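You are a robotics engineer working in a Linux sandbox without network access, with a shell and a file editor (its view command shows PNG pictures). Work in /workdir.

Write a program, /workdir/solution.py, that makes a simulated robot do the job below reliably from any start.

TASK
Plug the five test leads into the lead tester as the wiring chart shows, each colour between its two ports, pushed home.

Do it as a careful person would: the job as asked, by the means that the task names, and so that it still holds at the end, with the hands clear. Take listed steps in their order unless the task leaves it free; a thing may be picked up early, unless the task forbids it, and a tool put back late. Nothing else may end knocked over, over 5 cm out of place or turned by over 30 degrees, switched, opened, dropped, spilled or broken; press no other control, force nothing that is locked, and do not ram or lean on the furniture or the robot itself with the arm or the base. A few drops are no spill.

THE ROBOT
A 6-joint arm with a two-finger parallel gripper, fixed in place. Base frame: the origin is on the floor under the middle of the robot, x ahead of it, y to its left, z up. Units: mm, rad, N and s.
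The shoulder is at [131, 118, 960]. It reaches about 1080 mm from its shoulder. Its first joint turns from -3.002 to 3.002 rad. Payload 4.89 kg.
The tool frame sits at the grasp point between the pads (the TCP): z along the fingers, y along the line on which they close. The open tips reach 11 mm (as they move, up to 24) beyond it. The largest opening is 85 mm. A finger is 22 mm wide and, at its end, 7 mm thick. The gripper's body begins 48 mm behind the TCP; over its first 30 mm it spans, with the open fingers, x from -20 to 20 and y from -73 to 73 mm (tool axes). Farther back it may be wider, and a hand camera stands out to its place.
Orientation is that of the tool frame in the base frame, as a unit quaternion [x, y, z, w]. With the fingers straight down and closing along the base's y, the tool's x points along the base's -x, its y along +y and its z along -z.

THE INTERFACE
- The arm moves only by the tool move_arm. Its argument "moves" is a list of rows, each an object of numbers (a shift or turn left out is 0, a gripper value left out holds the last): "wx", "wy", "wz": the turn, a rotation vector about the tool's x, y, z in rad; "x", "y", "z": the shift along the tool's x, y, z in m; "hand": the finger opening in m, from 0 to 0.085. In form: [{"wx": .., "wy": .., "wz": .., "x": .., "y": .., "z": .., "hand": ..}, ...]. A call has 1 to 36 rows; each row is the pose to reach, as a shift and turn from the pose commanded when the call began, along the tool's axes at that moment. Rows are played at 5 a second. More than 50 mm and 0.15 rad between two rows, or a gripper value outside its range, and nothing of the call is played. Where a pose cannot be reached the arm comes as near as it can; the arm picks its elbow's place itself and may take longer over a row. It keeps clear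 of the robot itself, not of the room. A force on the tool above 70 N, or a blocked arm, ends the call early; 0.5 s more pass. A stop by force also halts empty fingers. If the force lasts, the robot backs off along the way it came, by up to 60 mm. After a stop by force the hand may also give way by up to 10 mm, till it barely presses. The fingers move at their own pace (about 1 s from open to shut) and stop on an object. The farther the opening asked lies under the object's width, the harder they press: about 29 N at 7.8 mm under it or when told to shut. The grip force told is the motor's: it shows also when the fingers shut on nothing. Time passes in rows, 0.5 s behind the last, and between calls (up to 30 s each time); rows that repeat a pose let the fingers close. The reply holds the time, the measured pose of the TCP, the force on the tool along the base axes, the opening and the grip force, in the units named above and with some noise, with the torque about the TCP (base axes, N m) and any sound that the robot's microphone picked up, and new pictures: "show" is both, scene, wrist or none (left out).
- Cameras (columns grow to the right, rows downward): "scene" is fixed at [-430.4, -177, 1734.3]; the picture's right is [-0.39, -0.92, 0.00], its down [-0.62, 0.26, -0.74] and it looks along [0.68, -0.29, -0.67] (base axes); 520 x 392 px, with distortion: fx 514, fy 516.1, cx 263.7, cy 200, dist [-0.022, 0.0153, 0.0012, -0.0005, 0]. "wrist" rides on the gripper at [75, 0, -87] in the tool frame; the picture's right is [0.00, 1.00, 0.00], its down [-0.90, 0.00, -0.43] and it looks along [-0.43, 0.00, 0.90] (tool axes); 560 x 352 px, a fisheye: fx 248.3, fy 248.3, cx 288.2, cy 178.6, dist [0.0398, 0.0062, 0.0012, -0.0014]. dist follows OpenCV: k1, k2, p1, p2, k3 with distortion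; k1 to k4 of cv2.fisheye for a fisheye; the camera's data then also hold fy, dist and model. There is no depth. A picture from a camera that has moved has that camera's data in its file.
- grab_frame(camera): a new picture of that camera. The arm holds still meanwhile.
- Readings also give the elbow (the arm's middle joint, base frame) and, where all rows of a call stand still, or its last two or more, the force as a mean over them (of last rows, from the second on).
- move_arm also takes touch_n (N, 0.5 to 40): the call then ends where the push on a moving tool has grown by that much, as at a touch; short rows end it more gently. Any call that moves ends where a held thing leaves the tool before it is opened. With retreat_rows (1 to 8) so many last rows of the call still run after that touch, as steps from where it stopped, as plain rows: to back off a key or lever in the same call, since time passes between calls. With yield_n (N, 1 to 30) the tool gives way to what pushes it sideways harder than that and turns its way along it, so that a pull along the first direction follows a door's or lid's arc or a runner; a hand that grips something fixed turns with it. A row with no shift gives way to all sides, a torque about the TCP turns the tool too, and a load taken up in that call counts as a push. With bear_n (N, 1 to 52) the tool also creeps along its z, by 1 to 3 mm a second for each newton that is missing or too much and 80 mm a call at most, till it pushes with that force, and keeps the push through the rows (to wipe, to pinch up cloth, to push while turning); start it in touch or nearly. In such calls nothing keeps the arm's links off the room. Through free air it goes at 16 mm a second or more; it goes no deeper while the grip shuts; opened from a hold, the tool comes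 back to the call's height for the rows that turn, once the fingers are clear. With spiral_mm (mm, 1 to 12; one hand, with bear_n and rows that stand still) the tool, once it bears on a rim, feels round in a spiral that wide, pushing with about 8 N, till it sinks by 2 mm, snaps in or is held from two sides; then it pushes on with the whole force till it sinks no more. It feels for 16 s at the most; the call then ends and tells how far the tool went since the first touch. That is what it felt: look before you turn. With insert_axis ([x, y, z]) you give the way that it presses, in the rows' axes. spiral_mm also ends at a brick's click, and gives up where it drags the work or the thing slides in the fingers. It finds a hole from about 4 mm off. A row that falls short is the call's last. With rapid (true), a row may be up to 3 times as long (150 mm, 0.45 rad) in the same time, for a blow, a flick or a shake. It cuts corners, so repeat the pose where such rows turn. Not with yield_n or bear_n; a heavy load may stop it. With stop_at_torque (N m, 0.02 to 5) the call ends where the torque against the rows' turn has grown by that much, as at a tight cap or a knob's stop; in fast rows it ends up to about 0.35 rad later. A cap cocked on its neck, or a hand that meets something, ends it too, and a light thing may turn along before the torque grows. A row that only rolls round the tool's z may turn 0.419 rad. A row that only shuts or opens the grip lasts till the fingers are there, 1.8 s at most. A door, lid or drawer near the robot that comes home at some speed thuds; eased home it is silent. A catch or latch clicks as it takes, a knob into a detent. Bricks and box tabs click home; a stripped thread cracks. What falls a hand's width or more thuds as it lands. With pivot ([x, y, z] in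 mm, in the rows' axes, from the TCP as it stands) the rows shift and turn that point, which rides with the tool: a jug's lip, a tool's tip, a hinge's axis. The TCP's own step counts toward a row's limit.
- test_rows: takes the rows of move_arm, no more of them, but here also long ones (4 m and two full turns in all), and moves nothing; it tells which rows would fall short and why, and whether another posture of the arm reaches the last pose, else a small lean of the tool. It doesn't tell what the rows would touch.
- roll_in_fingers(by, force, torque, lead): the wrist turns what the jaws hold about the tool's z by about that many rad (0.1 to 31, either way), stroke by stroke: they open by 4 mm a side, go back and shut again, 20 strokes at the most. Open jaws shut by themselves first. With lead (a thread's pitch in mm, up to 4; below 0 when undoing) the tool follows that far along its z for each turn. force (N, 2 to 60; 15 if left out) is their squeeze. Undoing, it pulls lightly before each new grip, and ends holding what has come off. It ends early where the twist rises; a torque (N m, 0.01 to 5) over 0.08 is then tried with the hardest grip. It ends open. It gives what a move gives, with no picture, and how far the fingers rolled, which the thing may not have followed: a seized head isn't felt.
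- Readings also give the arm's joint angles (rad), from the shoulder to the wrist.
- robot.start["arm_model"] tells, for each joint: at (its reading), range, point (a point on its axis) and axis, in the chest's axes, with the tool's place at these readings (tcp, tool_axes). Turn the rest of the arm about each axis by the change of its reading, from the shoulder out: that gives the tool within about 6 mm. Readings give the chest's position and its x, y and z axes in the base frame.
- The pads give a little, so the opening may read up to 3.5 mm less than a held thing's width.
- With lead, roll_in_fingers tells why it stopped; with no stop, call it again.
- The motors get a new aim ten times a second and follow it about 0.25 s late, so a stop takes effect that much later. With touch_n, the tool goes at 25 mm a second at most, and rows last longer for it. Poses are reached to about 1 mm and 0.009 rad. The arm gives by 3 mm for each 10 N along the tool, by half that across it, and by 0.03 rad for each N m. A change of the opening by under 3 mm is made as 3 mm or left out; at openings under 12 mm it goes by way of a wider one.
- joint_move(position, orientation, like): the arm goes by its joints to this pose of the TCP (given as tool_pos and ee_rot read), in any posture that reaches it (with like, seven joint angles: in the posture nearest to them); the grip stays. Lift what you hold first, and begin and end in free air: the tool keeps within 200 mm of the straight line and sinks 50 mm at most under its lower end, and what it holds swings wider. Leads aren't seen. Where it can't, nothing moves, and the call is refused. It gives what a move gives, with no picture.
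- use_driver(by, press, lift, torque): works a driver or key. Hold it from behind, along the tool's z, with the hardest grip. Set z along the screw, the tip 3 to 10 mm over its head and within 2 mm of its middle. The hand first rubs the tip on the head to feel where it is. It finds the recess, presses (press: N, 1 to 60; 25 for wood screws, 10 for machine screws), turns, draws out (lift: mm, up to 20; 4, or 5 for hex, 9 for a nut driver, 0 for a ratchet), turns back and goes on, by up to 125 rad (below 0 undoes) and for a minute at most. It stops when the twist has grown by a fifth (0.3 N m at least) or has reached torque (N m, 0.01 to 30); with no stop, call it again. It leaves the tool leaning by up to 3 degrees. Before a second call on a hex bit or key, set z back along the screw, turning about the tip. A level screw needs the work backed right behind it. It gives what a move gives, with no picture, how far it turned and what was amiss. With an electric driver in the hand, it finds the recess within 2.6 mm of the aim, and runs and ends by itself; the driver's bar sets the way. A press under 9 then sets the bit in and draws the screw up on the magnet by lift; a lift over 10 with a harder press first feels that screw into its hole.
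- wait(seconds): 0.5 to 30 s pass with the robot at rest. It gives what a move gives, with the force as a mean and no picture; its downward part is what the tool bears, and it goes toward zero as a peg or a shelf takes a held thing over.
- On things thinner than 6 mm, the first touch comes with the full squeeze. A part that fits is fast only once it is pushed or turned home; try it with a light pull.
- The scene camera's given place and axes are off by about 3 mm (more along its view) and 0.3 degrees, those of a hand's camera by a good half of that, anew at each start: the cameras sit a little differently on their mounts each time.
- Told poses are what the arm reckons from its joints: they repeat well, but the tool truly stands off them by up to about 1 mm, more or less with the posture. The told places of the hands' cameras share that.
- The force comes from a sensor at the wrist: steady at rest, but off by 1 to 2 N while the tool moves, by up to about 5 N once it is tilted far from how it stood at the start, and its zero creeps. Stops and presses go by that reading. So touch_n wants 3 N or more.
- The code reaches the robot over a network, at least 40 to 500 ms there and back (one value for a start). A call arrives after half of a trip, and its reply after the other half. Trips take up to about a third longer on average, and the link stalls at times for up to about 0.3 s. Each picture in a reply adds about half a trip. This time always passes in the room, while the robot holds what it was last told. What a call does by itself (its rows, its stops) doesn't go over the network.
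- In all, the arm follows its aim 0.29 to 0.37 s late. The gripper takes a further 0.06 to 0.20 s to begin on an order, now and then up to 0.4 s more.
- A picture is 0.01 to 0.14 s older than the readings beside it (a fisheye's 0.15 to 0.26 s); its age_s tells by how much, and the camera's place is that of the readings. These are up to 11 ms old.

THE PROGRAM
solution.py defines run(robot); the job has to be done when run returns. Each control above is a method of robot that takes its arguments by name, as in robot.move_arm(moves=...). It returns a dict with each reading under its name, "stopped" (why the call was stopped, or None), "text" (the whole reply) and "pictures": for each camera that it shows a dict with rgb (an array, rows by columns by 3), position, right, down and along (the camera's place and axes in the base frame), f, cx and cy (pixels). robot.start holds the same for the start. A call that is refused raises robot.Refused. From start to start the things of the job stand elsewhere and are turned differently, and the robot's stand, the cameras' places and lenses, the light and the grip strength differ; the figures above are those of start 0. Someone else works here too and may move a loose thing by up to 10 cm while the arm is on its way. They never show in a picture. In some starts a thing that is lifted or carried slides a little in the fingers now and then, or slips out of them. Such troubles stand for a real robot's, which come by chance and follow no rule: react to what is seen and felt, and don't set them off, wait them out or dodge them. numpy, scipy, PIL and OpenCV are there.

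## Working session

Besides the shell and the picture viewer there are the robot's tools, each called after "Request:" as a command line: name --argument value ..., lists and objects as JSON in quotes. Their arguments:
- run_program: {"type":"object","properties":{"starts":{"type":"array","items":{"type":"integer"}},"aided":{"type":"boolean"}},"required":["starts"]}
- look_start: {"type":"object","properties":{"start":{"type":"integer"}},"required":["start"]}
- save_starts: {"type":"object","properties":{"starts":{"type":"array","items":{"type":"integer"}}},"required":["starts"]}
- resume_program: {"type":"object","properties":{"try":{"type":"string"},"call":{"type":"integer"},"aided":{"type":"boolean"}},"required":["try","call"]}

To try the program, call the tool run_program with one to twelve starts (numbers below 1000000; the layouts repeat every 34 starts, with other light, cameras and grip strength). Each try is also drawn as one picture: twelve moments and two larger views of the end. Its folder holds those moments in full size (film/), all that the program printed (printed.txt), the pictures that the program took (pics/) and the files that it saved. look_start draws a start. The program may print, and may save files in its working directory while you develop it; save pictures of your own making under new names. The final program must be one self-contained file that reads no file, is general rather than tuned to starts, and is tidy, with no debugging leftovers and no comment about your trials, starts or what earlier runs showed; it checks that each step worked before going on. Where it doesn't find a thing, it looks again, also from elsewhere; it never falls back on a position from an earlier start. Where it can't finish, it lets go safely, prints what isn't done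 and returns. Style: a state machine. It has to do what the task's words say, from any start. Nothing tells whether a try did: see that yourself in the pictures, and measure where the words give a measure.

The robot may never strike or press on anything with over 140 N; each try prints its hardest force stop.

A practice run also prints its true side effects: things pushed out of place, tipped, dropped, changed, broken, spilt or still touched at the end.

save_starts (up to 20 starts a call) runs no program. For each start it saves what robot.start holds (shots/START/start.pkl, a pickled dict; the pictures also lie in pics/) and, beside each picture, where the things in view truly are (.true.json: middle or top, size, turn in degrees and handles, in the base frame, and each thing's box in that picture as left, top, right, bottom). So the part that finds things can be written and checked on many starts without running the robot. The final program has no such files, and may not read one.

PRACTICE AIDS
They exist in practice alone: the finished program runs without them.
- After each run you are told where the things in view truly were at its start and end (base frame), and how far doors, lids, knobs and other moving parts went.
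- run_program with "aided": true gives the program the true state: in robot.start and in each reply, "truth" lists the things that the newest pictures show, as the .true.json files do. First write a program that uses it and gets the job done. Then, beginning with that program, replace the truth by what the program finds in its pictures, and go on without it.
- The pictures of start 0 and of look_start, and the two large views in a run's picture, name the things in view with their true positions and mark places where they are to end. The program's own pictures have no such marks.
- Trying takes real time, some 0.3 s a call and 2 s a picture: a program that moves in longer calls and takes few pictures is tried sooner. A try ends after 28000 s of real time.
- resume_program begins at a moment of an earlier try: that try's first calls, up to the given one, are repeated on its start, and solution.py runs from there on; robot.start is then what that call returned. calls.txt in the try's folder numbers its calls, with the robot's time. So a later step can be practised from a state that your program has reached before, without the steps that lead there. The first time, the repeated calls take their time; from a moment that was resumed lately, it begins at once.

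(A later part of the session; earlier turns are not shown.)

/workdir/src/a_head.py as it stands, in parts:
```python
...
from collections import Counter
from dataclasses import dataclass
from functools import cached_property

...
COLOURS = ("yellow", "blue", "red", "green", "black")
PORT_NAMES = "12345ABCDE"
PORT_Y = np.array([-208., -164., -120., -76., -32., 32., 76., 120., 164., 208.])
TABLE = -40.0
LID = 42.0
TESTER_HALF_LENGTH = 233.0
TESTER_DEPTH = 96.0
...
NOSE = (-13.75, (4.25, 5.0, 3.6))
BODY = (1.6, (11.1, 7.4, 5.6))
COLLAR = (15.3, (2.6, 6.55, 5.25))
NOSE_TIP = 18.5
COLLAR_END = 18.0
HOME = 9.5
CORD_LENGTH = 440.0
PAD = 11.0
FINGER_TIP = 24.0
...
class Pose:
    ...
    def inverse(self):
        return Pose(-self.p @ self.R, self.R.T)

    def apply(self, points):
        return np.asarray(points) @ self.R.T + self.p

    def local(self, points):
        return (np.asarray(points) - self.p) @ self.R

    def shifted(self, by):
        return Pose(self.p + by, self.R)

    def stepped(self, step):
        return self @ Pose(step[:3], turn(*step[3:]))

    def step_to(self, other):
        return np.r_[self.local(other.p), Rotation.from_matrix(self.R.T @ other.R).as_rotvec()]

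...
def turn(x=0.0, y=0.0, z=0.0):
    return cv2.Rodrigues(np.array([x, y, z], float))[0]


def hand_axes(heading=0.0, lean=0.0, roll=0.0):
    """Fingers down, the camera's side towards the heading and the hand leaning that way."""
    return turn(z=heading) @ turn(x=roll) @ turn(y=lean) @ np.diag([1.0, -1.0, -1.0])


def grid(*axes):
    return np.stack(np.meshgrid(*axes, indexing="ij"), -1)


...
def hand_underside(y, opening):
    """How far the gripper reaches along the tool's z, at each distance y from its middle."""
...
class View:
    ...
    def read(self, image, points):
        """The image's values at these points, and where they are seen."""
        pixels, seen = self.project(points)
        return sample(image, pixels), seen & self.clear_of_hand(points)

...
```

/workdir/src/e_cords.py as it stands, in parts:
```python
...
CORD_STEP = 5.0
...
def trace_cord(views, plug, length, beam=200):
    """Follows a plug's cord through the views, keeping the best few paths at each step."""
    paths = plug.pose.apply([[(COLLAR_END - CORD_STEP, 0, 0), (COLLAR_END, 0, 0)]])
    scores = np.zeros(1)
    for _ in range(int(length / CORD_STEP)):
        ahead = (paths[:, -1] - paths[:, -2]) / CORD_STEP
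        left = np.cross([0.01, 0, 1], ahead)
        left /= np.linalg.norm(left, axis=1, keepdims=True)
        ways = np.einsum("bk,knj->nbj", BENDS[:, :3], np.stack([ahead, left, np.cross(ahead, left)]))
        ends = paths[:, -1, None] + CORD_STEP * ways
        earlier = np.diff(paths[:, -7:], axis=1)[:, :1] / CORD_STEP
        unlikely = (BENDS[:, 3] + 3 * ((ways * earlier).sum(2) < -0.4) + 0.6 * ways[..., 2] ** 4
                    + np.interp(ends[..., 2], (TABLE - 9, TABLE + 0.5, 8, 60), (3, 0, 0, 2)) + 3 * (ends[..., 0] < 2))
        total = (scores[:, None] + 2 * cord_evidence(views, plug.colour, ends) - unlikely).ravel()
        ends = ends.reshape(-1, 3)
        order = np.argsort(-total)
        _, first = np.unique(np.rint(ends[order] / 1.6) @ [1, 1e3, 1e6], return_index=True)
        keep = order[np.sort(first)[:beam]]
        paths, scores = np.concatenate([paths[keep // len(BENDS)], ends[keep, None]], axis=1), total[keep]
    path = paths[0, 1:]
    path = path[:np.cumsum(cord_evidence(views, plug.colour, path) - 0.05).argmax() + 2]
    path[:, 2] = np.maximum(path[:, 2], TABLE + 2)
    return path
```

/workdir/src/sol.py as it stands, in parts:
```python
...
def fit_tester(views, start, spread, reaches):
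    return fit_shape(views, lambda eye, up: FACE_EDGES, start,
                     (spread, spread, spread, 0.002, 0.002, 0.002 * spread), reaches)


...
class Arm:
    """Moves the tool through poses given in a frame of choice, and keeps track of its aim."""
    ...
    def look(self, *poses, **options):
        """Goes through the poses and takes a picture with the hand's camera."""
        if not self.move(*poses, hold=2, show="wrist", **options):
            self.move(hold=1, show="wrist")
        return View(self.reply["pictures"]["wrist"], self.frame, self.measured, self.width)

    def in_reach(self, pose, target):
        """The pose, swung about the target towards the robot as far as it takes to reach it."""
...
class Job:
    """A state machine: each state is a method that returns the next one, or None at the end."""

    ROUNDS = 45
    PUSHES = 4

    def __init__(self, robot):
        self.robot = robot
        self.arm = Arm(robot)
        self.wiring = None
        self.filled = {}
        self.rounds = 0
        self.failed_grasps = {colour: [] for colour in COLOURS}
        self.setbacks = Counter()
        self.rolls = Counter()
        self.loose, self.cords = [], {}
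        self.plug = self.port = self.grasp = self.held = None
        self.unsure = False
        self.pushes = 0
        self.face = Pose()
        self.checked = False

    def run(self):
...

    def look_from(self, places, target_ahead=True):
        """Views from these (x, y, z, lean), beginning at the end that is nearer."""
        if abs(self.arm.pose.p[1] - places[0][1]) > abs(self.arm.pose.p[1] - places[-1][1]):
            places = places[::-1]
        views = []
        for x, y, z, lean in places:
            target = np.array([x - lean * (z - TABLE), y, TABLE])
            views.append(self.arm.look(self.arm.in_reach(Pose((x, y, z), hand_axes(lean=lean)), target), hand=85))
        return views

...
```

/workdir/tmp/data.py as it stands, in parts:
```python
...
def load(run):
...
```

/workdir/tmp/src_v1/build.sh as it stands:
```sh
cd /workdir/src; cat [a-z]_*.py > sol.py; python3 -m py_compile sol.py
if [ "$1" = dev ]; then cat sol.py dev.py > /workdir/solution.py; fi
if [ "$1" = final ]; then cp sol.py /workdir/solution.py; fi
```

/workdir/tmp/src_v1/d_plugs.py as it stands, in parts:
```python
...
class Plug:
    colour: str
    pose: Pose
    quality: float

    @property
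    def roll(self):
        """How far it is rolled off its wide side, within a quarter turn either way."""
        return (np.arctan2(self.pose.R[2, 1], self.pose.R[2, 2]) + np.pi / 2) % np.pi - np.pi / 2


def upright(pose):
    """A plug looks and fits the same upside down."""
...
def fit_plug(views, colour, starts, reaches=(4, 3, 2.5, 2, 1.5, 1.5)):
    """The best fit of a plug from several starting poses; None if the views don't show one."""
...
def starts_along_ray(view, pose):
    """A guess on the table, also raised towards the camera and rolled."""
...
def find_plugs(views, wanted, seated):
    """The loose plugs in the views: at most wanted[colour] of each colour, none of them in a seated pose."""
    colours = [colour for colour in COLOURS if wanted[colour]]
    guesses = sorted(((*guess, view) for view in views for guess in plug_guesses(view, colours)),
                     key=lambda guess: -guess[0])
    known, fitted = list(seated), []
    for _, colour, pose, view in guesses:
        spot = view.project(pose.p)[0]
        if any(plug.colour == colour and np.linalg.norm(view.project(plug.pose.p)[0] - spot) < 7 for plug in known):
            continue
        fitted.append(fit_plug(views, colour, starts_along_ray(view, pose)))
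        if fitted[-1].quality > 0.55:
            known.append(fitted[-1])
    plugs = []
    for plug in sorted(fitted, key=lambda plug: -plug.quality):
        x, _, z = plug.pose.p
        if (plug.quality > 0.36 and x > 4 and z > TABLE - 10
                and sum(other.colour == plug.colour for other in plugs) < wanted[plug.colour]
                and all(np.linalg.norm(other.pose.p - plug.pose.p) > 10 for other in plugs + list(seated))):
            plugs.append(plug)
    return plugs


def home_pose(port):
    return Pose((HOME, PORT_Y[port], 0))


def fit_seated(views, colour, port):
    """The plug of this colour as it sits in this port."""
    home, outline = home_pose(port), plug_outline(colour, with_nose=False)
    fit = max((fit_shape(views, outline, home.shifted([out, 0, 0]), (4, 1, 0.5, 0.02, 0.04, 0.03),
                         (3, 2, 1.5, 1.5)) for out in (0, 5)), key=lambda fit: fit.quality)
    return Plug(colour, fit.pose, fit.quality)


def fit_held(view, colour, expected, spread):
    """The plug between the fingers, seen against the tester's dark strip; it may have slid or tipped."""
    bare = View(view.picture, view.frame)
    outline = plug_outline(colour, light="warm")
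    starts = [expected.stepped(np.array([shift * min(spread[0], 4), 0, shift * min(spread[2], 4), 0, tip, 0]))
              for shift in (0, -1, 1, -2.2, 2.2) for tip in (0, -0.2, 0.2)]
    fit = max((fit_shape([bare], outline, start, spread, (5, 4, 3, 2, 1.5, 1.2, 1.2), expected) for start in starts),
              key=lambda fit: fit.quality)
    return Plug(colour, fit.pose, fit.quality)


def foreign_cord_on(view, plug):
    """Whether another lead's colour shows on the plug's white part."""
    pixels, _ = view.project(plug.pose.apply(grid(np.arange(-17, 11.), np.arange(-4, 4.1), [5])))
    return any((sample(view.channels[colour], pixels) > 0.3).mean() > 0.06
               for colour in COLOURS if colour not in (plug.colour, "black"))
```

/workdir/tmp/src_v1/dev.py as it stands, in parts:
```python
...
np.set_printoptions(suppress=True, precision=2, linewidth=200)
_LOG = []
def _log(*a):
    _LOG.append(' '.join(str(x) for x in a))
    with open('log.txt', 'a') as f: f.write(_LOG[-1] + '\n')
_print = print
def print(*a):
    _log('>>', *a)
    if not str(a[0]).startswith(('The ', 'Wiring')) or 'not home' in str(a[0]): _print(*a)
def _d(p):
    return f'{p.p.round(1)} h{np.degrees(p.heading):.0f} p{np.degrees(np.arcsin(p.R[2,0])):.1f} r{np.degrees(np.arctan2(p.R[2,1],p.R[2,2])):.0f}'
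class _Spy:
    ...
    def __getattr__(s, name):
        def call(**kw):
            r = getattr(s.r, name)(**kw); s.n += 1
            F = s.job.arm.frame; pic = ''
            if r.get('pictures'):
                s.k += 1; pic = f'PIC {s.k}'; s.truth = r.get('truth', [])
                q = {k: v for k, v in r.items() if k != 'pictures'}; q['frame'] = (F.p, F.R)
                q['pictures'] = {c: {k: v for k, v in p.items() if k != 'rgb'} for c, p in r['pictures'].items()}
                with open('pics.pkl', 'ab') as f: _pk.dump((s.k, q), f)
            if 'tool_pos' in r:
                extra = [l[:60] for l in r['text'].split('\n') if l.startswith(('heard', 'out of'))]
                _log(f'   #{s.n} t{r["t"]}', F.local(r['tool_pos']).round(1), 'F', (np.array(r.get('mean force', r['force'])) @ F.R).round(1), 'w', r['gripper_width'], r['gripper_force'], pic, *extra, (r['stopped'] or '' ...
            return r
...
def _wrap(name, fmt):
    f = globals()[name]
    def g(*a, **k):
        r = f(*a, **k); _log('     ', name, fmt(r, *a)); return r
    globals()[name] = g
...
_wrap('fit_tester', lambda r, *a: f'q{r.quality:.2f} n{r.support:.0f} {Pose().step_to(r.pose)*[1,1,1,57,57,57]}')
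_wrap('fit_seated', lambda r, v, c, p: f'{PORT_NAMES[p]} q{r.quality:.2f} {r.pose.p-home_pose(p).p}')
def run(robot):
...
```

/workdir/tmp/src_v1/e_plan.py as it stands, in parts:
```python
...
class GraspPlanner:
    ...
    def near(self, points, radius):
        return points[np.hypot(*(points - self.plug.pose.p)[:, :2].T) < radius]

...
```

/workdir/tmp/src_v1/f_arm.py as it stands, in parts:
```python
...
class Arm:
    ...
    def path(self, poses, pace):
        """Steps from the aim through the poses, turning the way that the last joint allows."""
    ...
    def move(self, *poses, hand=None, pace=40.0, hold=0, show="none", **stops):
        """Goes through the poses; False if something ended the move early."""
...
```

View /workdir/tmp/m.png

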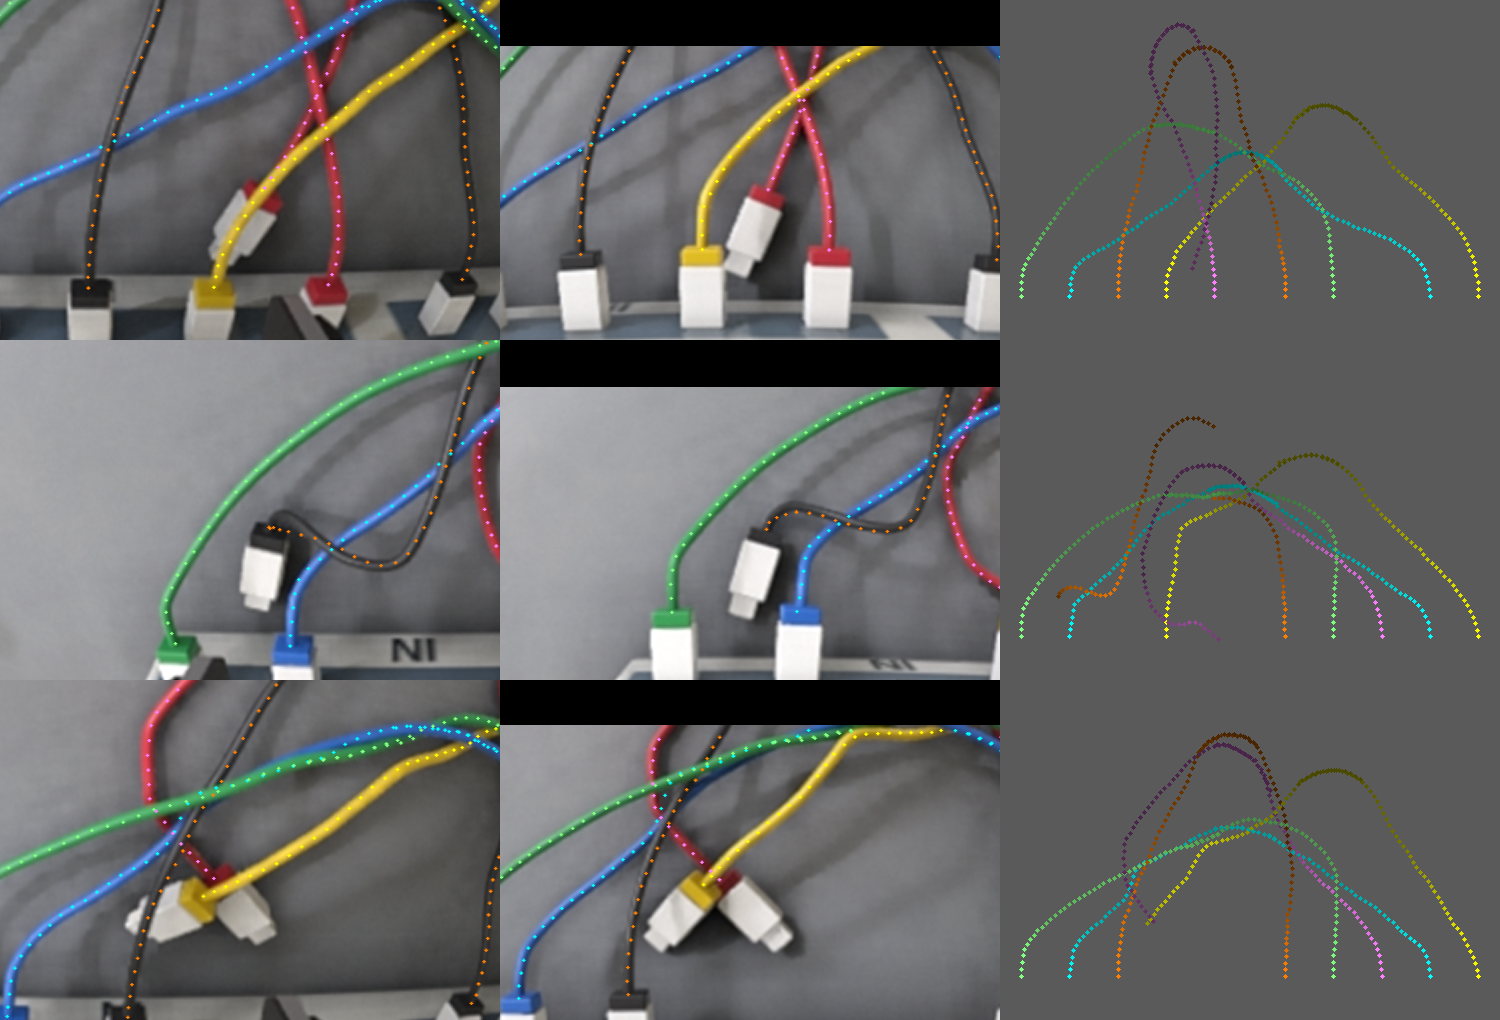

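```bash
cd /workdir/src; git init -q 2>/dev/null; mv e_plan.py f_plan.py; mv f_arm.py g_arm.py; mv g_job.py h_job.py; cat > f_plan.py <<'E'
# ---------------------------------------------------------------- planning a grasp

def plug_points(pose):
    return pose.apply(np.vstack([grid(np.linspace(middle - half[0], middle + half[0], count),
                                      np.linspace(-half[1], half[1], 4), (-half[2], half[2])).reshape(-1, 3)
                                 for (middle, half), count in ((NOSE, 3), (BODY, 6), (COLLAR, 2))]))


def tester_points():
    length = np.arange(-TESTER_HALF_LENGTH, TESTER_HALF_LENGTH + 1, 4)
    return np.vstack([grid([0], length, np.linspace(TABLE, LID, 9)).reshape(-1, 3),
                      grid(np.linspace(-TESTER_DEPTH, -6, 7), length, [LID]).reshape(-1, 3)])


def overlap(points, opening, grow):
    """How deep points, in the tool's frame, lie in the way of a gripper grown by a margin."""
    x, y, z = points.T
    out = np.abs(y) - opening / 2
    across = hand_underside(np.where(out < -grow, 0, opening / 2 + np.maximum(out - grow, 0)), opening)
    along = np.interp(np.abs(x) - grow, (11, 11.5, 15, 15.5, 21, 21.5, 48, 49),
                      (30, -10, -10, -45, -45, -78, -78, -999))
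    camera = np.where((x > 40) & (x < 105) & (np.abs(y) < 35), -60, -999)
    return np.maximum(np.minimum(across, along), camera) - z


def priced(**choices):
    """Every combination of choices, cheapest first; each choice comes with what it costs."""
    combinations = itertools.product(*(choice.items() for choice in choices.values()))
    return sorted(((sum(cost for _, cost in combination), dict(zip(choices, (value for value, _ in combination))))
                   for combination in combinations), key=lambda option: option[0])


# Grasps that can take a plug straight to its port, and those that only serve to lay it down afresh.
DIRECT_GRASPS = priced(
    behind={7.5: 0, 5.5: 0.5, 10.5: 0.4, 13: 1.3}, lean={0.22: 0, 0.35: 0.15, 0.05: 0.4, 0.5: 0.8},
    yaw={0: 0, -0.16: 0.6, 0.16: 0.6}, opening={27: 0, 23: 0.2, 20: 0.6, 36: 0.7},
    aside={0: 0, -3: 0.3, 3: 0.3}, clearance={2.0: 0, 5.0: 0.7})
PLUG_GRASPS = priced(
    behind={4: 0, -4: 0.3, 13: 0.3, -12: 0.9}, lean={0.22: 0, 0: 0.2, 0.5: 0.3},
    yaw={0: 0, -0.4: 0.8, 0.4: 0.8}, roll={0: 0, -0.25: 0.8, 0.25: 0.8},
    opening={27: 0, 21: 0.4, 38: 0.5}, clearance={2.0: 0, 5.0: 0.5})
CORD_GRASPS = priced(
    behind={length: 1.2 + length / 60 for length in (33, 43, 53, 68, 83, 98, 113, 133, 153, 178)},
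    lean={0: 0, 0.25: 0.5, 0.5: 1}, yaw={0: 0, -0.5: 0.7, 0.5: 0.7}, roll={0: 0, -0.25: 1, 0.25: 1},
    opening={17: 0, 13: 0.3}, clearance={0.0: 0})
ENTRIES = np.array([(0, 0, 0)] + [(way * np.cos(side), way * np.sin(side), 0) for way in (7, 14, 21, 30)
                                  for side in np.arange(12) * np.pi / 6])


@dataclass
class Grasp:
    """Where the fingers shut. With an entry they first come down shut, that far beside `hover`,
    and move over and open there, so that raised cords stay outside the jaws."""
    tool: Pose
    hover: Pose
    opening: float
    behind: float
    entry: np.ndarray = None
    direct: bool = False
    cost: float = 0.0

    @property
    def on_cord(self):
        return self.behind > 25


class GraspPlanner:
    """Weighs ways to take one plug among the tester, the other plugs and the cords."""

    def __init__(self, arm, plug, loose, seated, failed):
        self.arm, self.plug, self.failed = arm, plug, failed
        self.on_side = abs(plug.roll) > 0.7
        self.tilt = plug.roll - self.on_side * np.copysign(np.pi / 2, plug.roll)
        others = [other for other in loose if other is not plug]
        self.solid = np.vstack([tester_points()] + [plug_points(other.pose) for other in seated])
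        self.solid = self.solid[np.abs(self.solid[:, 1] - plug.pose.p[1]) < 260]
        self.loose = np.vstack([np.zeros((0, 3))] + [plug_points(other.pose) for other in others])
        self.own = plug_points(plug.pose)

        own_cord = in_half_steps(plug.cord)
        cords = np.vstack([np.zeros((0, 3))] + [in_half_steps(other.cord) for other in others + seated
                                                if other.colour != plug.colour])
        for mate in others + seated:
            if mate.colour == plug.colour:
                points = in_half_steps(mate.cord)
                cords = np.vstack([cords, points[cKDTree(own_cord).query(points)[0] > 5]])
        self.cords = np.vstack([own_cord, cords])
        self.behind = np.r_[COLLAR_END + np.arange(len(own_cord)) * CORD_STEP / 2, np.full(len(cords), np.inf)]

    def place(self, behind, lean, yaw, opening, clearance, roll=0.0, aside=0.0):
        """The grasp for these choices and how far the fingers' ends pass its point; None if there is none."""
        pose, cord = self.plug.pose, self.plug.cord
        if behind < 25:
            point, heading, top = pose.apply([behind, 0, 0]), pose.heading, self.own[:, 2].max()
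            lean = np.clip(lean - np.arcsin(pose.R[2, 0]), -0.25, 0.52)
            roll += np.clip(self.tilt / 2, -0.12, 0.12)
        else:
            index = round((behind - COLLAR_END) / CORD_STEP)
            if index + 2 >= len(cord):
                return None, 0
            point, (ahead, left, _) = cord[index], cord[index + 2] - cord[index - 2]
            heading, top = np.arctan(left / (ahead + 1e-9)), cord[index - 2:index + 3, 2].max() + 3
        if abs(heading + yaw) > 2.2:
            return None, 0
        axes = hand_axes(heading + yaw, lean, roll)
        corner = np.abs(axes[2, :2]) @ [PAD, opening / 2 + 7.5]
        beyond = min((point[2] - TABLE - clearance - corner) / -axes[2, 2], 7.0)
        tool = Pose(point + axes @ [0, aside, beyond - FINGER_TIP], axes)
        lowest = tool.apply([0, 0, FINGER_TIP])[2] - np.abs(axes[2, :2]) @ [PAD, 7.5]
        return Grasp(tool, tool.shifted(axes[:, 2] * (top + 2 - lowest) / axes[2, 2]), opening, behind), beyond

    def crowding(self, grasp):
        """What it costs to have the open fingers here, among plugs and low cords."""
        tool, opening = grasp.tool, grasp.opening

        def between(points):
            return (np.abs(points) < [PAD + 2, opening / 2, np.inf]).all(1) & (points[:, 2] < FINGER_TIP + 1.5)

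        def hits(points, grow, depth=0.5):
            return overlap(points, opening, grow) > depth

        def share(flags):
            return min(flags.sum() / 3, 1)

        solid = tool.local(self.solid)
        if hits(solid, 3, -2).any() or between(solid).any():
            return np.inf
        loose = tool.local(self.loose)
        plugs = np.vstack([loose, tool.local(self.own)])
        cost = 8 * hits(plugs, 0.5).any() + hits(plugs, 2).any() + 0.4 * hits(plugs, 3.5).any() + 8 * between(loose).any()

        cords = tool.local(self.cords)
        low = grasp.hover.local(self.cords)[:, 2] > FINGER_TIP - 3
        taken = np.abs(self.behind - max(grasp.behind, COLLAR_END)) < 25
        trapped = share(between(cords[low & ~taken]))
        if grasp.on_cord and trapped:
            return np.inf
        by_finger = np.abs(cords[:, 1]) < opening / 2 + 13
        return (cost + 6 * trapped + 2.5 * share(hits(cords[low], 1, -2)) + 0.6 * share(hits(cords[low], 3.5, -2.5))
                + 0.5 * share(hits(cords[~by_finger], 0, 8)))

    def way_in(self, grasp):
        """The best entry past raised cords and its cost; no entry if none is near."""
        cords = grasp.hover.local(self.cords)
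        raised = ((cords[:, 2] < FINGER_TIP + 1) & (np.abs(cords[:, :2]) < 60).all(1)
                  & (np.abs(self.behind - max(grasp.behind, COLLAR_END)) >= 25))
        stiffness = np.interp(self.cords[raised, 0], (35, 70), (3, 1))
        cords, outer = cords[raised, :2], np.array([PAD + 2, grasp.opening / 2 + 12])
        if not (np.abs(cords) < outer + 2).all(1).any():
            return None, 0
        entries = (ENTRIES @ grasp.hover.R)[:, None, :2]
        gaps = np.abs(cords - entries) - [PAD, 8.5]
        swept = ((cords > np.minimum(-outer, entries - [PAD, 8.5])) & (cords < np.maximum(outer, entries + [PAD, 8.5]))).all(2)
        pushed = np.take_along_axis(outer - cords * np.sign(cords - entries), gaps.argmax(2)[..., None], 2)[..., 0]
        costs = (np.interp(gaps.max(2).min(1), (1, 4, 8), (8, 1.5, 0)) + 0.03 * np.linalg.norm(ENTRIES, axis=1)
                 + 0.03 * (swept * pushed * stiffness).max(1))
        for index in np.argsort(costs)[:8]:
            first = grasp.hover.shifted(ENTRIES[index])
            if overlap(first.local(self.solid), 10, 3).max() < -2 and not (overlap(first.local(self.loose), 0, 2) > 0).any():
                return ENTRIES[index], 0.3 + costs[index]
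        return None, np.inf

    def cheapest(self, options, limit, port=None):
        """The cheapest of these grasps under the limit, which can go home in the port if one is given."""
        best = None
        for cost, choices in options:
            if cost >= limit:
                break
            grasp, beyond = self.place(**choices)
            if not grasp:
                continue
            tool = grasp.tool
            slack = min(self.arm.slack(tool), self.arm.slack(tool.shifted(-60 * tool.R[:, 2])))
            if port is not None:
                held = held_pose(tool, self.plug.pose)
                if not can_go_home(held, 1.5):
                    continue
                slack = min(slack, self.arm.slack((home_pose(port) @ held.inverse()).shifted([-10, 0, 0])))
            cost += np.interp(slack, (5, 6, 30), (99, 2, 0)) + np.interp(beyond, (-3, -2.5, 0.5), (99, 3, 0))
            cost += sum(4 * np.exp(-np.linalg.norm(tool.step_to(old) / [8, 8, 8, 0.4, 0.4, 0.4])) for old in self.failed)
            if cost < limit:
                cost += self.crowding(grasp)
            if cost < limit:
                grasp.entry, entry_cost = self.way_in(grasp)
                grasp.cost, grasp.direct = cost + entry_cost, port is not None
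                if grasp.cost < limit:
                    limit, best = grasp.cost, grasp
        return best

    def direct(self, port, limit, most=None):
        return None if self.on_side or not self.plug.seen else self.cheapest(DIRECT_GRASPS[:most], limit, port)

    def best(self, port):
        """A grasp that goes straight to the port, unless it is much riskier than one that does not."""
        best = self.direct(port, 7)
        limit = best.cost - 3.5 if best else 25
        for options in (PLUG_GRASPS * self.plug.seen, CORD_GRASPS):
            other = self.cheapest(options, limit)
            if other:
                best, limit = other, other.cost
        return best


def in_half_steps(cord):
    return np.insert(cord, np.arange(1, len(cord)), (cord[1:] + cord[:-1]) / 2, axis=0)


def held_pose(tool, plug):
    """The plug's pose in the tool's frame once the pads have centred and squared it."""
    inside = tool.inverse() @ plug
    lean = np.arctan2(-inside.R[2, 0], inside.R[0, 0])
    return Pose(inside.p * [1, 0, 1], hand_axes(0, lean).T)


def can_go_home(held, margin):
    """Whether the gripper stays off the tester with a plug, held like this, pushed home."""
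    tool = Pose((HOME, 0, 0)) @ held.inverse()
    corners = tool.apply([(-PAD, 0, FINGER_TIP), (-15, 0, -10), (-15, 0, -40)])
    return corners[:, 0].min() > margin and -0.06 < np.arcsin(-tool.R[2, 0]) < 0.62


def free_spot(plug, behind, loose, seated):
    """A place on the table, near the plug but not where it is, with room for it and the hand that lays it."""
    spots = grid(np.arange(85, 290 - max(behind, 60), 8.), np.arange(-205, 236, 8.))
    spots = spots.reshape(-1, 2)
    others = [other for other in loose + seated if other is not plug]
    things = [other.cord for other in others if other.colour != plug.colour] + [plug_points(other.pose) for other in others]
    tree = cKDTree(np.vstack(things + [[(0, 0, 0)]])[:, :2])
    room = np.min([tree.query(spots + [ahead, 0])[0] for ahead in (-10, 5, 20, behind)], axis=0)
    way = np.linalg.norm(spots - plug.pose.p[:2], axis=1)
    merit = np.minimum(room, 34) - 0.1 * way - 0.5 * np.maximum(35 - way, 0)
    for mate in seated:
        if mate.colour == plug.colour:
            merit -= np.maximum(np.linalg.norm(spots + [behind, 0] - mate.pose.p[:2], axis=1) + behind - 330, 0)
    return np.r_[spots[merit.argmax()], TABLE + 6]


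# ---------------------------------------------------------------- planning the order

def likely_cord(port, other_end):
    """Roughly where a cord will lie, seen from above, between a port and the plug at its other end."""
    start, end = np.array([HOME + COLLAR_END, PORT_Y[port]]), other_end.apply([COLLAR_END, 0, 0])[:2]
    outward = np.array([1.0, 0.0]) + other_end.R[:2, 0] / 2
    part = np.linspace(0, 1, 50)[:, None]
    curves = start + part * (end - start) + np.arange(0, 240, 10)[:, None, None] * 4 * part * (1 - part) * outward / np.linalg.norm(outward)
    lengths = np.linalg.norm(np.diff(curves, axis=1), axis=2).sum(1)
    return curves[np.abs(lengths - CORD_LENGTH + 35).argmin()]


def hindrance(plug, cord, ports, blur):
    """How much a cord, known to within `blur`, and the plugs in these ports are in the way of taking a plug."""
    x, y, _ = plug.pose.apply([7.5, 0, 0])
    nearest = np.linalg.norm(cord[:, :2] - [x, y], axis=1).min(initial=999)
    overhang = sum(np.interp(abs(y - PORT_Y[port]), (22, 48), (1, 0)) for port in ports)
    return 70 / (22 + blur) * np.exp(-(nearest / (22 + blur)) ** 2) + overhang * np.interp(x, (30, 65), (3, 0))


def next_move(loose, seated, wiring, cost_now):
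    """The plug and port to begin with, so that cords come to lie on the waiting plugs as little as may be.

    `cost_now(plug, port)` tells what a move costs as things lie. A lead's state is the moves made with it.
    """
    filled = {port for port in range(len(PORT_Y)) for plug in seated if abs(plug.pose.p[1] - PORT_Y[port]) < 20}

    @cache
    def moves(colour, done):
        return [(index, port) for index, plug in enumerate(loose) for port in wiring[colour]
                if plug.colour == colour and port not in filled and all(index != i and port != p for i, p in done)]

    @cache
    def in_the_way(colour, done, index):
        plug = loose[index]
        ports = [port for port in wiring[colour] if port in filled] + [port for _, port in done]
        if not done:
            cords = [other.cord for other in loose + seated if other.colour == colour and other is not plug]
            return hindrance(plug, np.vstack(cords + [np.zeros((0, 3))]), ports, 0)
        if len(ports) == 2:
            return hindrance(plug, likely_cord(ports[0], home_pose(ports[1])), ports, 15)
        mates = [other for k, other in enumerate(loose) if other.colour == colour and k != done[0][0]]
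        if not mates:
            return hindrance(plug, np.zeros((0, 2)), ports, 0)
        cord = likely_cord(ports[0], mates[0].pose)
        if plug is mates[0]:
            dragged = max(np.linalg.norm(cord[0] - cord[-1]) - 120, 0)
            return hindrance(plug, cord[:25], ports, 15) + 0.007 * dragged
        return hindrance(plug, cord, ports, 20)

    def successors(state):
        return [(index, port, state[:k] + (done + ((index, port),),) + state[k + 1:])
                for k, done in enumerate(state) for index, port in moves(COLOURS[k], done)]

    @cache
    def to_go(state):
        return min((sum(in_the_way(colour, done, index) for colour, done in zip(COLOURS, state)) + to_go(after)
                    for index, _, after in successors(state)), default=0)

    index, port, _ = min(successors(((),) * len(COLOURS)),
                         key=lambda move: cost_now(loose[move[0]], move[1]) + to_go(move[2]))
    return loose[index], port


E
python3 - <<'E'
s=open('a_head.py').read()
s=s.replace("from functools import cached_property","from functools import cache, cached_property")
open('a_head.py','w').write(s)
s=open('d_plugs.py').read()
s=s.replace('''    quality: float

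    @property
    def roll''','''    quality: float
    cord: np.ndarray = None

    @property
    def seen(self):
        return self.quality > 0.36

    @property
    def roll''')
s=s.replace("if (plug.quality > 0.36 and x > 4","if (plug.seen and x > 4")
open('d_plugs.py','w').write(s)
s=open('e_cords.py').read()
s=s.replace('''    path[:, 2] = np.maximum(path[:, 2], TABLE + 2)
    return path
''','''    path[path[:, 2] < TABLE + 4, 2] = TABLE + 2
    return path


def far_end(views, plug):
    """The plug at the other end of this one's cord, as far as the cord alone tells."""
    cord = trace_cord(views, plug, CORD_LENGTH)[::-1]
    if len(cord) < 30:
        return None
    ahead, left, _ = cord[3] - cord[0]
    pose = Pose(cord[0], turn(z=np.arctan2(left, ahead))) @ Pose((-COLLAR_END, 0, 0))
    return Plug(plug.colour, pose, 0.0, cord[:50])
''')
open('e_cords.py','w').write(s)
E
```

```text
(no output)
```

```bash
cd /workdir/src; python3 - <<'E'
s=open('h_job.py').read()
head=s[:s.index("    def look_from(")]
head=head.replace('''        self.filled = {}
        self.rounds = 0
        self.failed_grasps = {colour: [] for colour in COLOURS}
        self.setbacks = Counter()
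        self.rolls = Counter()
        self.loose, self.cords = [], {}
        self.plug = self.port = self.grasp = self.held = None
        self.unsure = False
        self.pushes = 0
        self.face = Pose()
        self.checked = False
''','''        self.filled = {}
        self.loose, self.views = [], []
        self.plug = self.port = self.grasp = self.held = None
        self.face = Pose()
        self.grip_offset = 0.0
        self.unsure = False
        self.rounds = self.pushes = 0
        self.failed_grasps = {colour: [] for colour in COLOURS}
        self.setbacks, self.rolls, self.presses = Counter(), Counter(), Counter()
''')
body='''    def look_from(self, places):
        """Views from these (x, y, z, lean), beginning at the end that is nearer."""
        if abs(self.arm.pose.p[1] - places[0][1]) > abs(self.arm.pose.p[1] - places[-1][1]):
            places = places[::-1]
        views = []
        for x, y, z, lean in places:
            target = np.array([x - lean * (z - TABLE), y, TABLE])
            views.append(self.arm.look(self.arm.in_reach(Pose((x, y, z), hand_axes(lean=lean)), target), hand=85))
        return views

    @property
    def seated(self):
        return list(self.filled.values())

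    def open_ports(self, colour):
        return [port for port in self.wiring[colour] if port not in self.filled]

    def read_ports(self, views):
        """Notes which ports hold their plug; where that is news, it takes a closer look first."""
        for colour, ports in self.wiring.items():
            for port in ports:
                plug = fit_seated(views, colour, port)
                if plug.seen != (port in self.filled) or (plug.seen and sticks_out(plug) > 2):
                    y = PORT_Y[port]
                    plug = fit_seated(self.look_from([(25, y - 50, 90, 0.1), (-25, y, 95, 0), (25, y + 50, 90, 0.1)]),
                                      colour, port)
                if plug.seen and (sticks_out(plug) < 1.5 or self.presses[port] < self.PRESSES):
                    self.filled[port] = plug
                elif self.filled.pop(port, None):
                    print(f"Port {PORT_NAMES[port]} has lost its plug.")

    def needs_pressing(self, tolerance):
        """Picks a filled port whose plug sticks out, if there is one."""
        self.port = next((port for port, plug in self.filled.items()
                          if sticks_out(plug) > tolerance and self.presses[port] < self.PRESSES), None)
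        return self.port is not None

    def survey(self):
        """Checks the ports and finds the loose plugs with their cords."""
        self.rounds += 1
        if self.rounds > self.ROUNDS:
            return self.finish
        shift = 25 * (self.rounds % 3 - 1)
        self.views = self.look_from([(85, shift - 135, 150, -0.05), (175, shift, 160, 0.1), (85, shift + 150, 150, -0.05)])
        self.read_ports(self.views)
        if len(self.filled) == len(PORT_Y):
            return self.check_all
        if self.needs_pressing(2):
            return self.press
        wanted = {colour: len(self.open_ports(colour)) for colour in COLOURS}
        self.loose = find_plugs(self.views, wanted, self.seated)
        for places in ([(250, -140, 150, -0.1), (300, 0, 160, 0), (250, 140, 150, -0.1)],
                       [(70, -300, 130, 0), (170, -260, 130, 0.1)], [(70, 290, 130, 0), (170, 250, 130, 0.1)]):
            if not self.loose:
                views = self.look_from(places)
                self.loose = find_plugs(views, wanted, self.seated)
                self.views += views
        self.trace_cords(self.views)
        if not self.loose:
            self.loose = list(filter(None, (far_end(self.views, mate) for mate in self.seated if wanted[mate.colour])))
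            self.rounds += 3
        return self.choose if self.loose else self.survey

    def trace_cords(self, views):
        plugs = [plug for plug in self.loose + self.seated if plug.seen]
        ends = Counter(plug.colour for plug in plugs)
        for plug in plugs:
            plug.cord = trace_cord(views, plug, CORD_LENGTH / ends[plug.colour] + 10)

    def planner(self, plug):
        return GraspPlanner(self.arm, plug, self.loose, self.seated, self.failed_grasps[plug.colour])

    def choose(self):
        def effort(plug, port):
            grasp = self.planner(plug).direct(port, limit=6, most=200)
            return (grasp.cost if grasp else 6) + 1.5 * self.setbacks[plug.colour] + 8 * max(0.6 - plug.quality, 0)

        self.plug, self.port = next_move(self.loose, self.seated, self.wiring, effort)
        return self.inspect

    def inspect(self):
        """Looks closely at the chosen plug and plans how to take it."""
        colour, (x, y, z) = self.plug.colour, self.plug.pose.p
        low = max(z + 85, 55)
        views = self.look_from([(max(x + 15, 55), y - 55, low, 0.2), (x - 55, y, LID + 45, 0),
                                (max(x + 15, 55), y + 55, low, 0.2)])
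        plug = fit_plug(views, colour, [self.plug.pose] + starts_along_ray(views[1], self.plug.pose)[4:]
                        + [Pose((x, y, TABLE + 6), turn(z=self.plug.pose.heading))])
        if plug.quality < 0.42:
            if self.plug.seen and self.setbacks[colour] < 2:
                return self.set_back(f"the {colour} plug is not where it was seen")
            plug = replace(self.plug, quality=0.0)
        if np.linalg.norm(plug.pose.p - self.plug.pose.p) < 5:
            views += self.views
        self.loose = [plug] + [self.looked_at_again(views, other) for other in self.loose if other is not self.plug]
        self.plug = plug
        self.trace_cords(views)
        self.grasp = self.planner(plug).best(self.port)
        return self.take if self.grasp else self.set_back(f"no way to take the {colour} plug")

    def looked_at_again(self, views, plug):
        if np.linalg.norm(plug.pose.p - self.plug.pose.p) > 80:
            return plug
        again = fit_plug(views, plug.colour, [plug.pose])
        return again if again.quality > 0.45 else plug

    def set_back(self, why):
        print("Trying again:", why)
        self.setbacks[self.plug.colour] += 1
        return self.survey

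    # ---- moving a plug

    def take(self):
        arm, grasp = self.arm, self.grasp
        self.failed_grasps[self.plug.colour].append(grasp.tool)
        if not self.reach_down(grasp):
            return self.give_up("the fingers met something on their way down")
        arm.move(hand=0, hold=1)
        narrowest, widest = (1.5, 5.5) if grasp.on_cord else (8, 17)
        if not narrowest < arm.width < widest:
            return self.give_up("the fingers shut on something else")
        self.held = held_pose(arm.pose, self.plug.pose)
        if grasp.on_cord:
            self.held = Pose((0, 0, FINGER_TIP - 2), hand_axes(0, 0).T) @ Pose((-grasp.behind, 0, 0))
        self.unsure = abs(self.plug.roll) > 0.2
        self.pushes = 0
        if not self.lift():
            return self.give_up("the plug was caught or slipped on its way up")
        return self.carry if grasp.direct and self.holds_plug else self.park

    @property
    def holds_plug(self):
        return 14 < self.arm.width < 16

    def reach_down(self, grasp):
        """Brings the open fingers round what they are to take; they may come to rest a little high."""
        arm = self.arm
        first = grasp.hover if grasp.entry is None else grasp.hover.shifted(grasp.entry)
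        above = first.shifted(-42 * first.R[:, 2])
        high = arm.in_reach(above.shifted([0, 0, max(LID + 40 - above.p[2], 0)]), first.p)
        arm.move(high, above, hand=grasp.opening if grasp.entry is None else 0, hold=2)
        if grasp.entry is not None:
            if not arm.move(first, grasp.hover, touch_n=6, pace=4):
                return False
            arm.move(hand=grasp.opening, hold=1)
        if arm.move(grasp.tool, touch_n=6, pace=4):
            return True
        short = arm.pose.p[2] - grasp.tool.p[2]
        return short < 4.5 and arm.move(grasp.tool.shifted([0, 0, short + 0.7]))

    def give_up(self, why):
        self.let_go(self.grasp.opening)
        return self.set_back(why)

    def lift(self):
        """Raises the plug: back along the way in, out from under the filled ports, and up."""
        tool, grasp = self.arm.pose, self.grasp
        away = np.zeros(3) if grasp.entry is None else np.r_[max(grasp.entry[0], 0), grasp.entry[1:]]
        x, y, z = (plug_points(self.plug.pose) + away).T
        under = np.abs(y[:, None] - PORT_Y[list(self.filled)]).min(1, initial=99) < 13
        if z.mean() > TABLE + 25:
            away[0] = max(15 - x.min(), 0)
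        else:
            away += [max(33 - x[under].min(initial=99), 0), 0, 10]
        return self.arm.move(tool.shifted(away), tool.shifted(away - 25 * tool.R[:, 2]),
                             touch_n=6 if away[2] else 14, pace=4)

    def tool_for(self, plug_pose):
        return plug_pose @ self.held.inverse()

    def carry(self):
        """Takes the plug over the other leads to a place before its port."""
        arm = self.arm
        here = arm.pose @ self.held
        y = PORT_Y[self.port]
        height = np.interp(abs(y - here.p[1]), (60, 250), (30, 60))
        way = [Pose((max(here.p[0], 65), here.p[1], height), turn(z=here.heading)), Pose((70, y, height))]
        if not arm.move(*(arm.in_reach(self.tool_for(pose), pose.p) for pose in way), touch_n=7, pace=20):
            return self.lost_or_caught
        return self.align

    def lost_or_caught(self):
        return self.park if self.arm.width > 8 else self.give_up(f"the {self.plug.colour} plug got away")

    def align(self):
        """Measures the held plug and the port in one picture, with the plug just beside the port.

        Where the plug may have shifted in the fingers, its nose first feels for the tester's face.
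        """
        arm, colour = self.arm, self.plug.colour
        side = 1 if self.port in (0, 5) or (self.port not in (4, 9) and self.port + 1 not in self.filled) else -1
        y = PORT_Y[self.port] + 11 * side
        spread = np.array([4, 2, 0.6, 0.02, 0.1, 0.02])
        if self.unsure:
            if arm.move(self.tool_for(Pose((NOSE_TIP + 22, y + 3 * side, 4))), touch_n=4, pace=5):
                if arm.move(self.tool_for(Pose((NOSE_TIP - 14, y + 3 * side, 4))), touch_n=4, pace=1.5):
                    return self.lost_or_caught
            gap = self.face.local((arm.pose @ self.held).apply([-NOSE_TIP, 0, 0]))[0]
            self.held = self.held.stepped(np.array([-gap, 0, 0, 0, 0, 0]))
            spread = np.array([0.3, 2, 8, 0.02, 0.3, 0.02])
        eye = self.held.local([75, 0, -87]) - [-NOSE_TIP, 0, 3.6]
        view = arm.look(self.tool_for(Pose((NOSE_TIP + 20, y, 20 * eye[2] / eye[0] - 1))), pace=20)
        if not self.holds_plug:
            return self.lost_or_caught
        face = fit_tester([view], Pose(), 2, (4, 3, 2, 1.5, 1.5))
        self.face = face.pose if face.support > 15 else Pose()
        expected = arm.pose @ self.held
        plug = fit_held(view, colour, expected, spread)
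        moved = expected.step_to(plug.pose)
        if not self.unsure and (plug.quality < 0.35 or abs(moved[0]) > 3 or abs(moved[4]) > 0.12):
            self.unsure = True
            return self.align
        self.held = arm.pose.inverse() @ plug.pose
        if plug.quality < 0.25 or foreign_cord_on(view, plug) or not can_go_home(self.held, 0):
            return self.park
        self.grip_offset = self.held.p[1]
        return self.push

    def depth(self):
        """How far the held plug's nose is in the port."""
        return -self.face.local((self.arm.pose @ self.held).apply([-NOSE_TIP, 0, 0]))[0]

    def at_port(self, depth, y=0.0, z=0.0, tip=0.0):
        """The tool's pose with the nose this deep in the port, shifted and tipped about the nose's end."""
        end = Pose((-depth, PORT_Y[self.port] + y, z), turn(y=tip))
        return self.tool_for(self.face @ end @ Pose((NOSE_TIP, 0, 0)))

    def push(self):
        arm = self.arm
        self.pushes += 1
        miss = (0, 0, 1.2, -1.2)[self.pushes - 1]
        arm.move(self.at_port(-12, z=miss), self.at_port(-4, z=miss), pace=10, hold=2)
        arm.move(self.at_port(19, z=miss), touch_n=20, pace=1.5)
        if "snap" in arm.heard or (self.holds_plug and self.depth() > 1 and self.work_in()):
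            return self.release
        arm.move(self.at_port(-15), pace=5, hold=1)
        self.unsure = True
        return self.align if self.holds_plug and self.pushes < self.PUSHES else self.lost_or_caught

    def work_in(self):
        """Rocks a plug that has stuck part way, under a steady push; True once it snaps home."""
        for tip, y, z in ((0, 0, 0), (0.07, 0, 0), (-0.07, 0, 0), (0, 0, 1.5), (0, 0, -1.5), (0, 1.5, 0), (0, -1.5, 0)):
            self.arm.move(self.at_port(min(self.depth(), 8) + 9, y, z, tip), pace=2, hold=1)
            if "snap" in self.arm.heard:
                self.arm.move(self.at_port(15), pace=2, hold=1)
                self.arm.move(self.at_port(self.depth()), pace=3, hold=1)
                return True
        return False

    def release(self):
        colour = self.plug.colour
        self.let_go(25)
        self.filled[self.port] = Plug(colour, home_pose(self.port), 1.0)
        self.failed_grasps[colour].clear()
        self.setbacks[colour] = self.presses[self.port] = 0
        print(f"The {colour} plug is in port {PORT_NAMES[self.port]}.")
        return self.survey

    def let_go(self, opening):
        """Opens the fingers and draws them back above the tester, shaking off a cord that catches on them."""
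        arm = self.arm
        arm.move(hand=opening, hold=1)
        start = arm.pose
        back = start.shifted(-50 * start.R[:, 2])
        high = arm.in_reach(back.shifted([0, 0, max(LID + 45 - back.p[2], 0)]), start.apply([0, 0, 20]))
        low = start.shifted(-15 * start.R[:, 2])
        for aside in (15, -15):
            if arm.move(back, high, touch_n=4.5, pace=10):
                return
            arm.move(low, low.shifted(aside * low.R[:, 1]), hand=45, touch_n=8, pace=5)
        arm.move(back, high, touch_n=25, pace=10)

    def park(self):
        """Lays the plug down where there is room, nose to the tester and on its wide side."""
        arm, colour = self.arm, self.plug.colour
        spot = free_spot(self.plug, self.grasp.behind, self.loose, self.seated)
        roll = 0.0
        if 10.5 < arm.width < 13.5 and abs(self.plug.roll) > 0.5:
            roll = (-1.0) ** self.rolls[colour] * (1 if spot[1] < 0 else -1)
            self.rolls[colour] += 1
        tool = self.tool_for(Pose(spot, turn(x=roll)))
        outline = [(x, side * y, z) for x in (-PAD, PAD) for side in (-1, 1)
                   for y, z in ((22, FINGER_TIP), (47, -17), (72, -60))]
        tool.p[2] += max(TABLE + 4 - tool.apply(outline)[:, 2].min(), 1)
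        level = self.tool_for(Pose(spot + [-20, 0, 48]))
        up = arm.pose.shifted([max(50 - arm.pose.p[0], 0), 0, max(level.p[2] - arm.pose.p[2], 0)])
        if arm.move(up, level, tool.shifted([0, 0, 22]), touch_n=7, pace=20):
            arm.move(tool, touch_n=5, pace=4)
        return self.give_up(f"the {colour} plug was laid down to be taken afresh")

    # ---- checking

    def press(self):
        """Takes hold of a plug that has crept out of its port, and pushes it home again."""
        arm, plug = self.arm, self.filled[self.port]
        self.presses[self.port] += 1
        axes = hand_axes(lean=0.25)
        point = (plug.pose.p[0] + 8, PORT_Y[self.port], 0)
        tool = Pose(point + axes @ [0, -self.grip_offset, 5 - FINGER_TIP], axes)
        if self.reach_down(Grasp(tool, tool, 25, 8)):
            arm.move(hand=0, hold=1)
            if self.holds_plug:
                arm.move(tool.shifted([-sticks_out(plug) - 10, 0, 0]), touch_n=18, pace=1.5)
        self.let_go(25)
        return self.check_all if len(self.filled) == len(PORT_Y) else self.survey

    def check_all(self):
        self.read_ports(self.look_from([(10, y, 95, 0.1) for y in (-170, -60, 60, 170)]))
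        if len(self.filled) < len(PORT_Y):
            return self.survey
        return self.press if self.needs_pressing(0.6) else self.finish

    def finish(self):
        self.arm.move(Pose((130, 0, 200), hand_axes(lean=0.2)))
        missing = [f"{colour} to {PORT_NAMES[port]}" for colour in COLOURS for port in self.open_ports(colour)]
        print("Not done: " + ", ".join(missing) if missing else "All five leads are plugged in.")
        return None


def run(robot):
    Job(robot).run()
'''
head=head.replace("    PUSHES = 4\n","    PUSHES = 4\n    PRESSES = 2\n")
open('h_job.py','w').write(head+body)
s=open('a_head.py').read()
s=s.replace("from dataclasses import dataclass","from dataclasses import dataclass, replace")
open('a_head.py','w').write(s)
s=open('d_plugs.py').read()
s=s.replace('''def fit_held(''','''def sticks_out(plug):
    """How much farther from the face a seated plug shows than one that is home."""
    return plug.pose.p[0] - HOME - 1.1


def fit_held(''')
open('d_plugs.py','w').write(s)
s=open('dev.py').read()
s=s[:s.index("_wrap('fit_seated'")]
s=s.replace("or 'not home' in str(a[0]): _print(*a)",": _TROUBLES.append(str(a[0]).replace('Trying again: ','').replace('the ',''))").replace("_LOG = []","_LOG = []; _TROUBLES = []")
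s=s.replace("(r['stopped'] or '')[:70]","(r['stopped'] or '').replace('the force on the tool changed by as much as was asked','TOUCH')[:50]")
s+='''_RESUME = None
def _truth_out(spy, job):
    tr = [job.arm.frame.local(x['centre']) for x in spy.truth if x['name'].endswith('plug')]
    return tr
def run(robot):
    spy = _Spy(robot); job = Job(spy); spy.job = job
    state = job.find_tester; count = Counter(); t0 = _time.process_time()
    if _RESUME:
        job.arm.frame = Pose(*_RESUME); state = job.survey
        job.wiring = dict(yellow=(0, 6), blue=(1, 8), red=(2, 5), green=(3, 9), black=(4, 7))
    while state:
        name = state.__name__; t = _time.process_time(); count[name] += 1
        _log(f'== {name} (call {spy.n})')
        state = state()
        if name in ('survey', 'check_all'):
            _log('      ports', *(f'{PORT_NAMES[k]}:{sticks_out(p):.1f}/{p.quality:.2f}' for k, p in sorted(job.filled.items())))
        if name == 'choose':
            for p in job.loose: _log('      loose', p.colour, f'q{p.quality:.2f}', _d(p.pose), '<<' + PORT_NAMES[job.port] if p is job.plug else '')
        if name == 'inspect' and state == job.take:
            g = job.grasp
            _log('      plug', job.plug.colour, '>' + PORT_NAMES[job.port], f'q{job.plug.quality:.2f}', _d(job.plug.pose), f'| cost {g.cost:.1f} direct {g.direct} behind {g.behind} open {g.opening} entry {None if g.entry is None else g.entry[:2].round()} tool', _d(Pose(g.tool.p, g.tool.R @ np.diag([1., -1, -1]))), 'PIC', spy.k)
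            with open('scenes.pkl', 'ab') as f:
                _pk.dump((spy.k, job.port, [[(p.colour, p.pose.p, p.pose.R, p.quality, p.cord) for p in group] for group in (job.loose, job.seated)], (g.tool.p, g.tool.R, g.opening, g.entry)), f)
        if name in ('align', 'push') and job.held is not None:
            m = job.arm.pose @ job.held
            tr = [(job.arm.frame.local(x['centre']), x['tilt'] - 90) for x in spy.truth if x['name'].endswith('plug')]
            tr = min(tr, key=lambda x: np.linalg.norm(x[0] - m.p)) if tr and name == 'align' else None
            _log('      held', _d(job.held @ Pose(R=np.diag([1., -1, -1]))), f'depth {job.depth():.1f}', f'truth-est {tr[0]-m.p} pitch {-tr[1]} est {np.degrees(np.arcsin(m.R[2,0])):.1f}' if tr else '')
        if _time.process_time() - t > 6: _log(f'      cpu {_time.process_time()-t:.1f}')
    _print('; '.join(_TROUBLES)[-700:])
    _print(*(f'{k} {count[k]}' for k in ('survey', 'take', 'align', 'push', 'park', 'press')), f'pics {spy.k} cpu {_time.process_time()-t0:.0f}')
'''
open('dev.py','w').write(s)
E
sh build.sh dev; cd ../tmp; cat > t_plan2.py <<'E'
from data import *
V=load('010_start0')
st=pickle.load(open('/workdir/shots/0/start.pkl','rb'))
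class R: start=st
arm=Arm(R); 
W=dict(yellow=(0,6),blue=(1,8),red=(2,5),green=(3,9),black=(4,7))
for ids,p in (((4,5,6,7,8,9),(155,-207,-34)),((75,76,77,78,79,80),(30,59,-34)),((117,118,119,123,124,125),(38,180,-34)),((104,105,106,107,108,109),(53,75,-33)),((110,111,112,113,114,115),(34,109,-33)),((147,148,149,150,151,152),(13,13,-33))):
    vs=[V(k) for k in ids]; p=np.array(p,float); arm.frame=vs[0].frame
    seated=[q for q in (fit_seated(vs[:3],c,k) for c in W for k in W[c]) if q.seen]
    loose=find_plugs(vs[:3],{c:2-sum(s.colour==c for s in seated) for c in W},seated)
    for q in seated+loose: q.cord=trace_cord(vs,q,230)
    t=time.time()
    def effort(plug,port):
        g=GraspPlanner(arm,plug,loose,seated,[]).direct(port,6,200); return g.cost if g else 6
    pl,port=next_move(loose,seated,W,effort); print('next',pl.colour,pl.pose.p,PORT_NAMES[port],f'{time.time()-t:.1f}s')
    plug=min(loose,key=lambda q:np.linalg.norm(q.pose.p-p)); t=time.time()
    g=GraspPlanner(arm,plug,loose,seated,[]).best(W[plug.colour][0])
    print('  ',plug.colour,plug.pose.p,f'{time.time()-t:.1f}s', g and (round(g.cost,1),g.direct,g.behind,g.opening,g.entry,g.tool.p,round(np.degrees(g.tool.heading)),round(np.arcsin(-g.tool.R[2,0]),2),(g.hover.p-g.tool.p)))
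E
python3 t_plan2.py
```

```text
next green [ 26.34 -69.16 -35.87] 4 1.1sTraceback (most recent call last):
  File "/workdir/tmp/t_plan2.py", line 17, in <module>
    g=GraspPlanner(arm,plug,loose,seated,[]).best(W[plug.colour][0])
  File "/workdir/src/sol.py", line 829, in best
    for options in (PLUG_GRASPS * self.plug.seen, CORD_GRASPS):
                    ~~~~~~~~~~~~^~~~~~~~~~~~~~~~
TypeError: can't multiply sequence by non-int of type 'numpy.bool'
```

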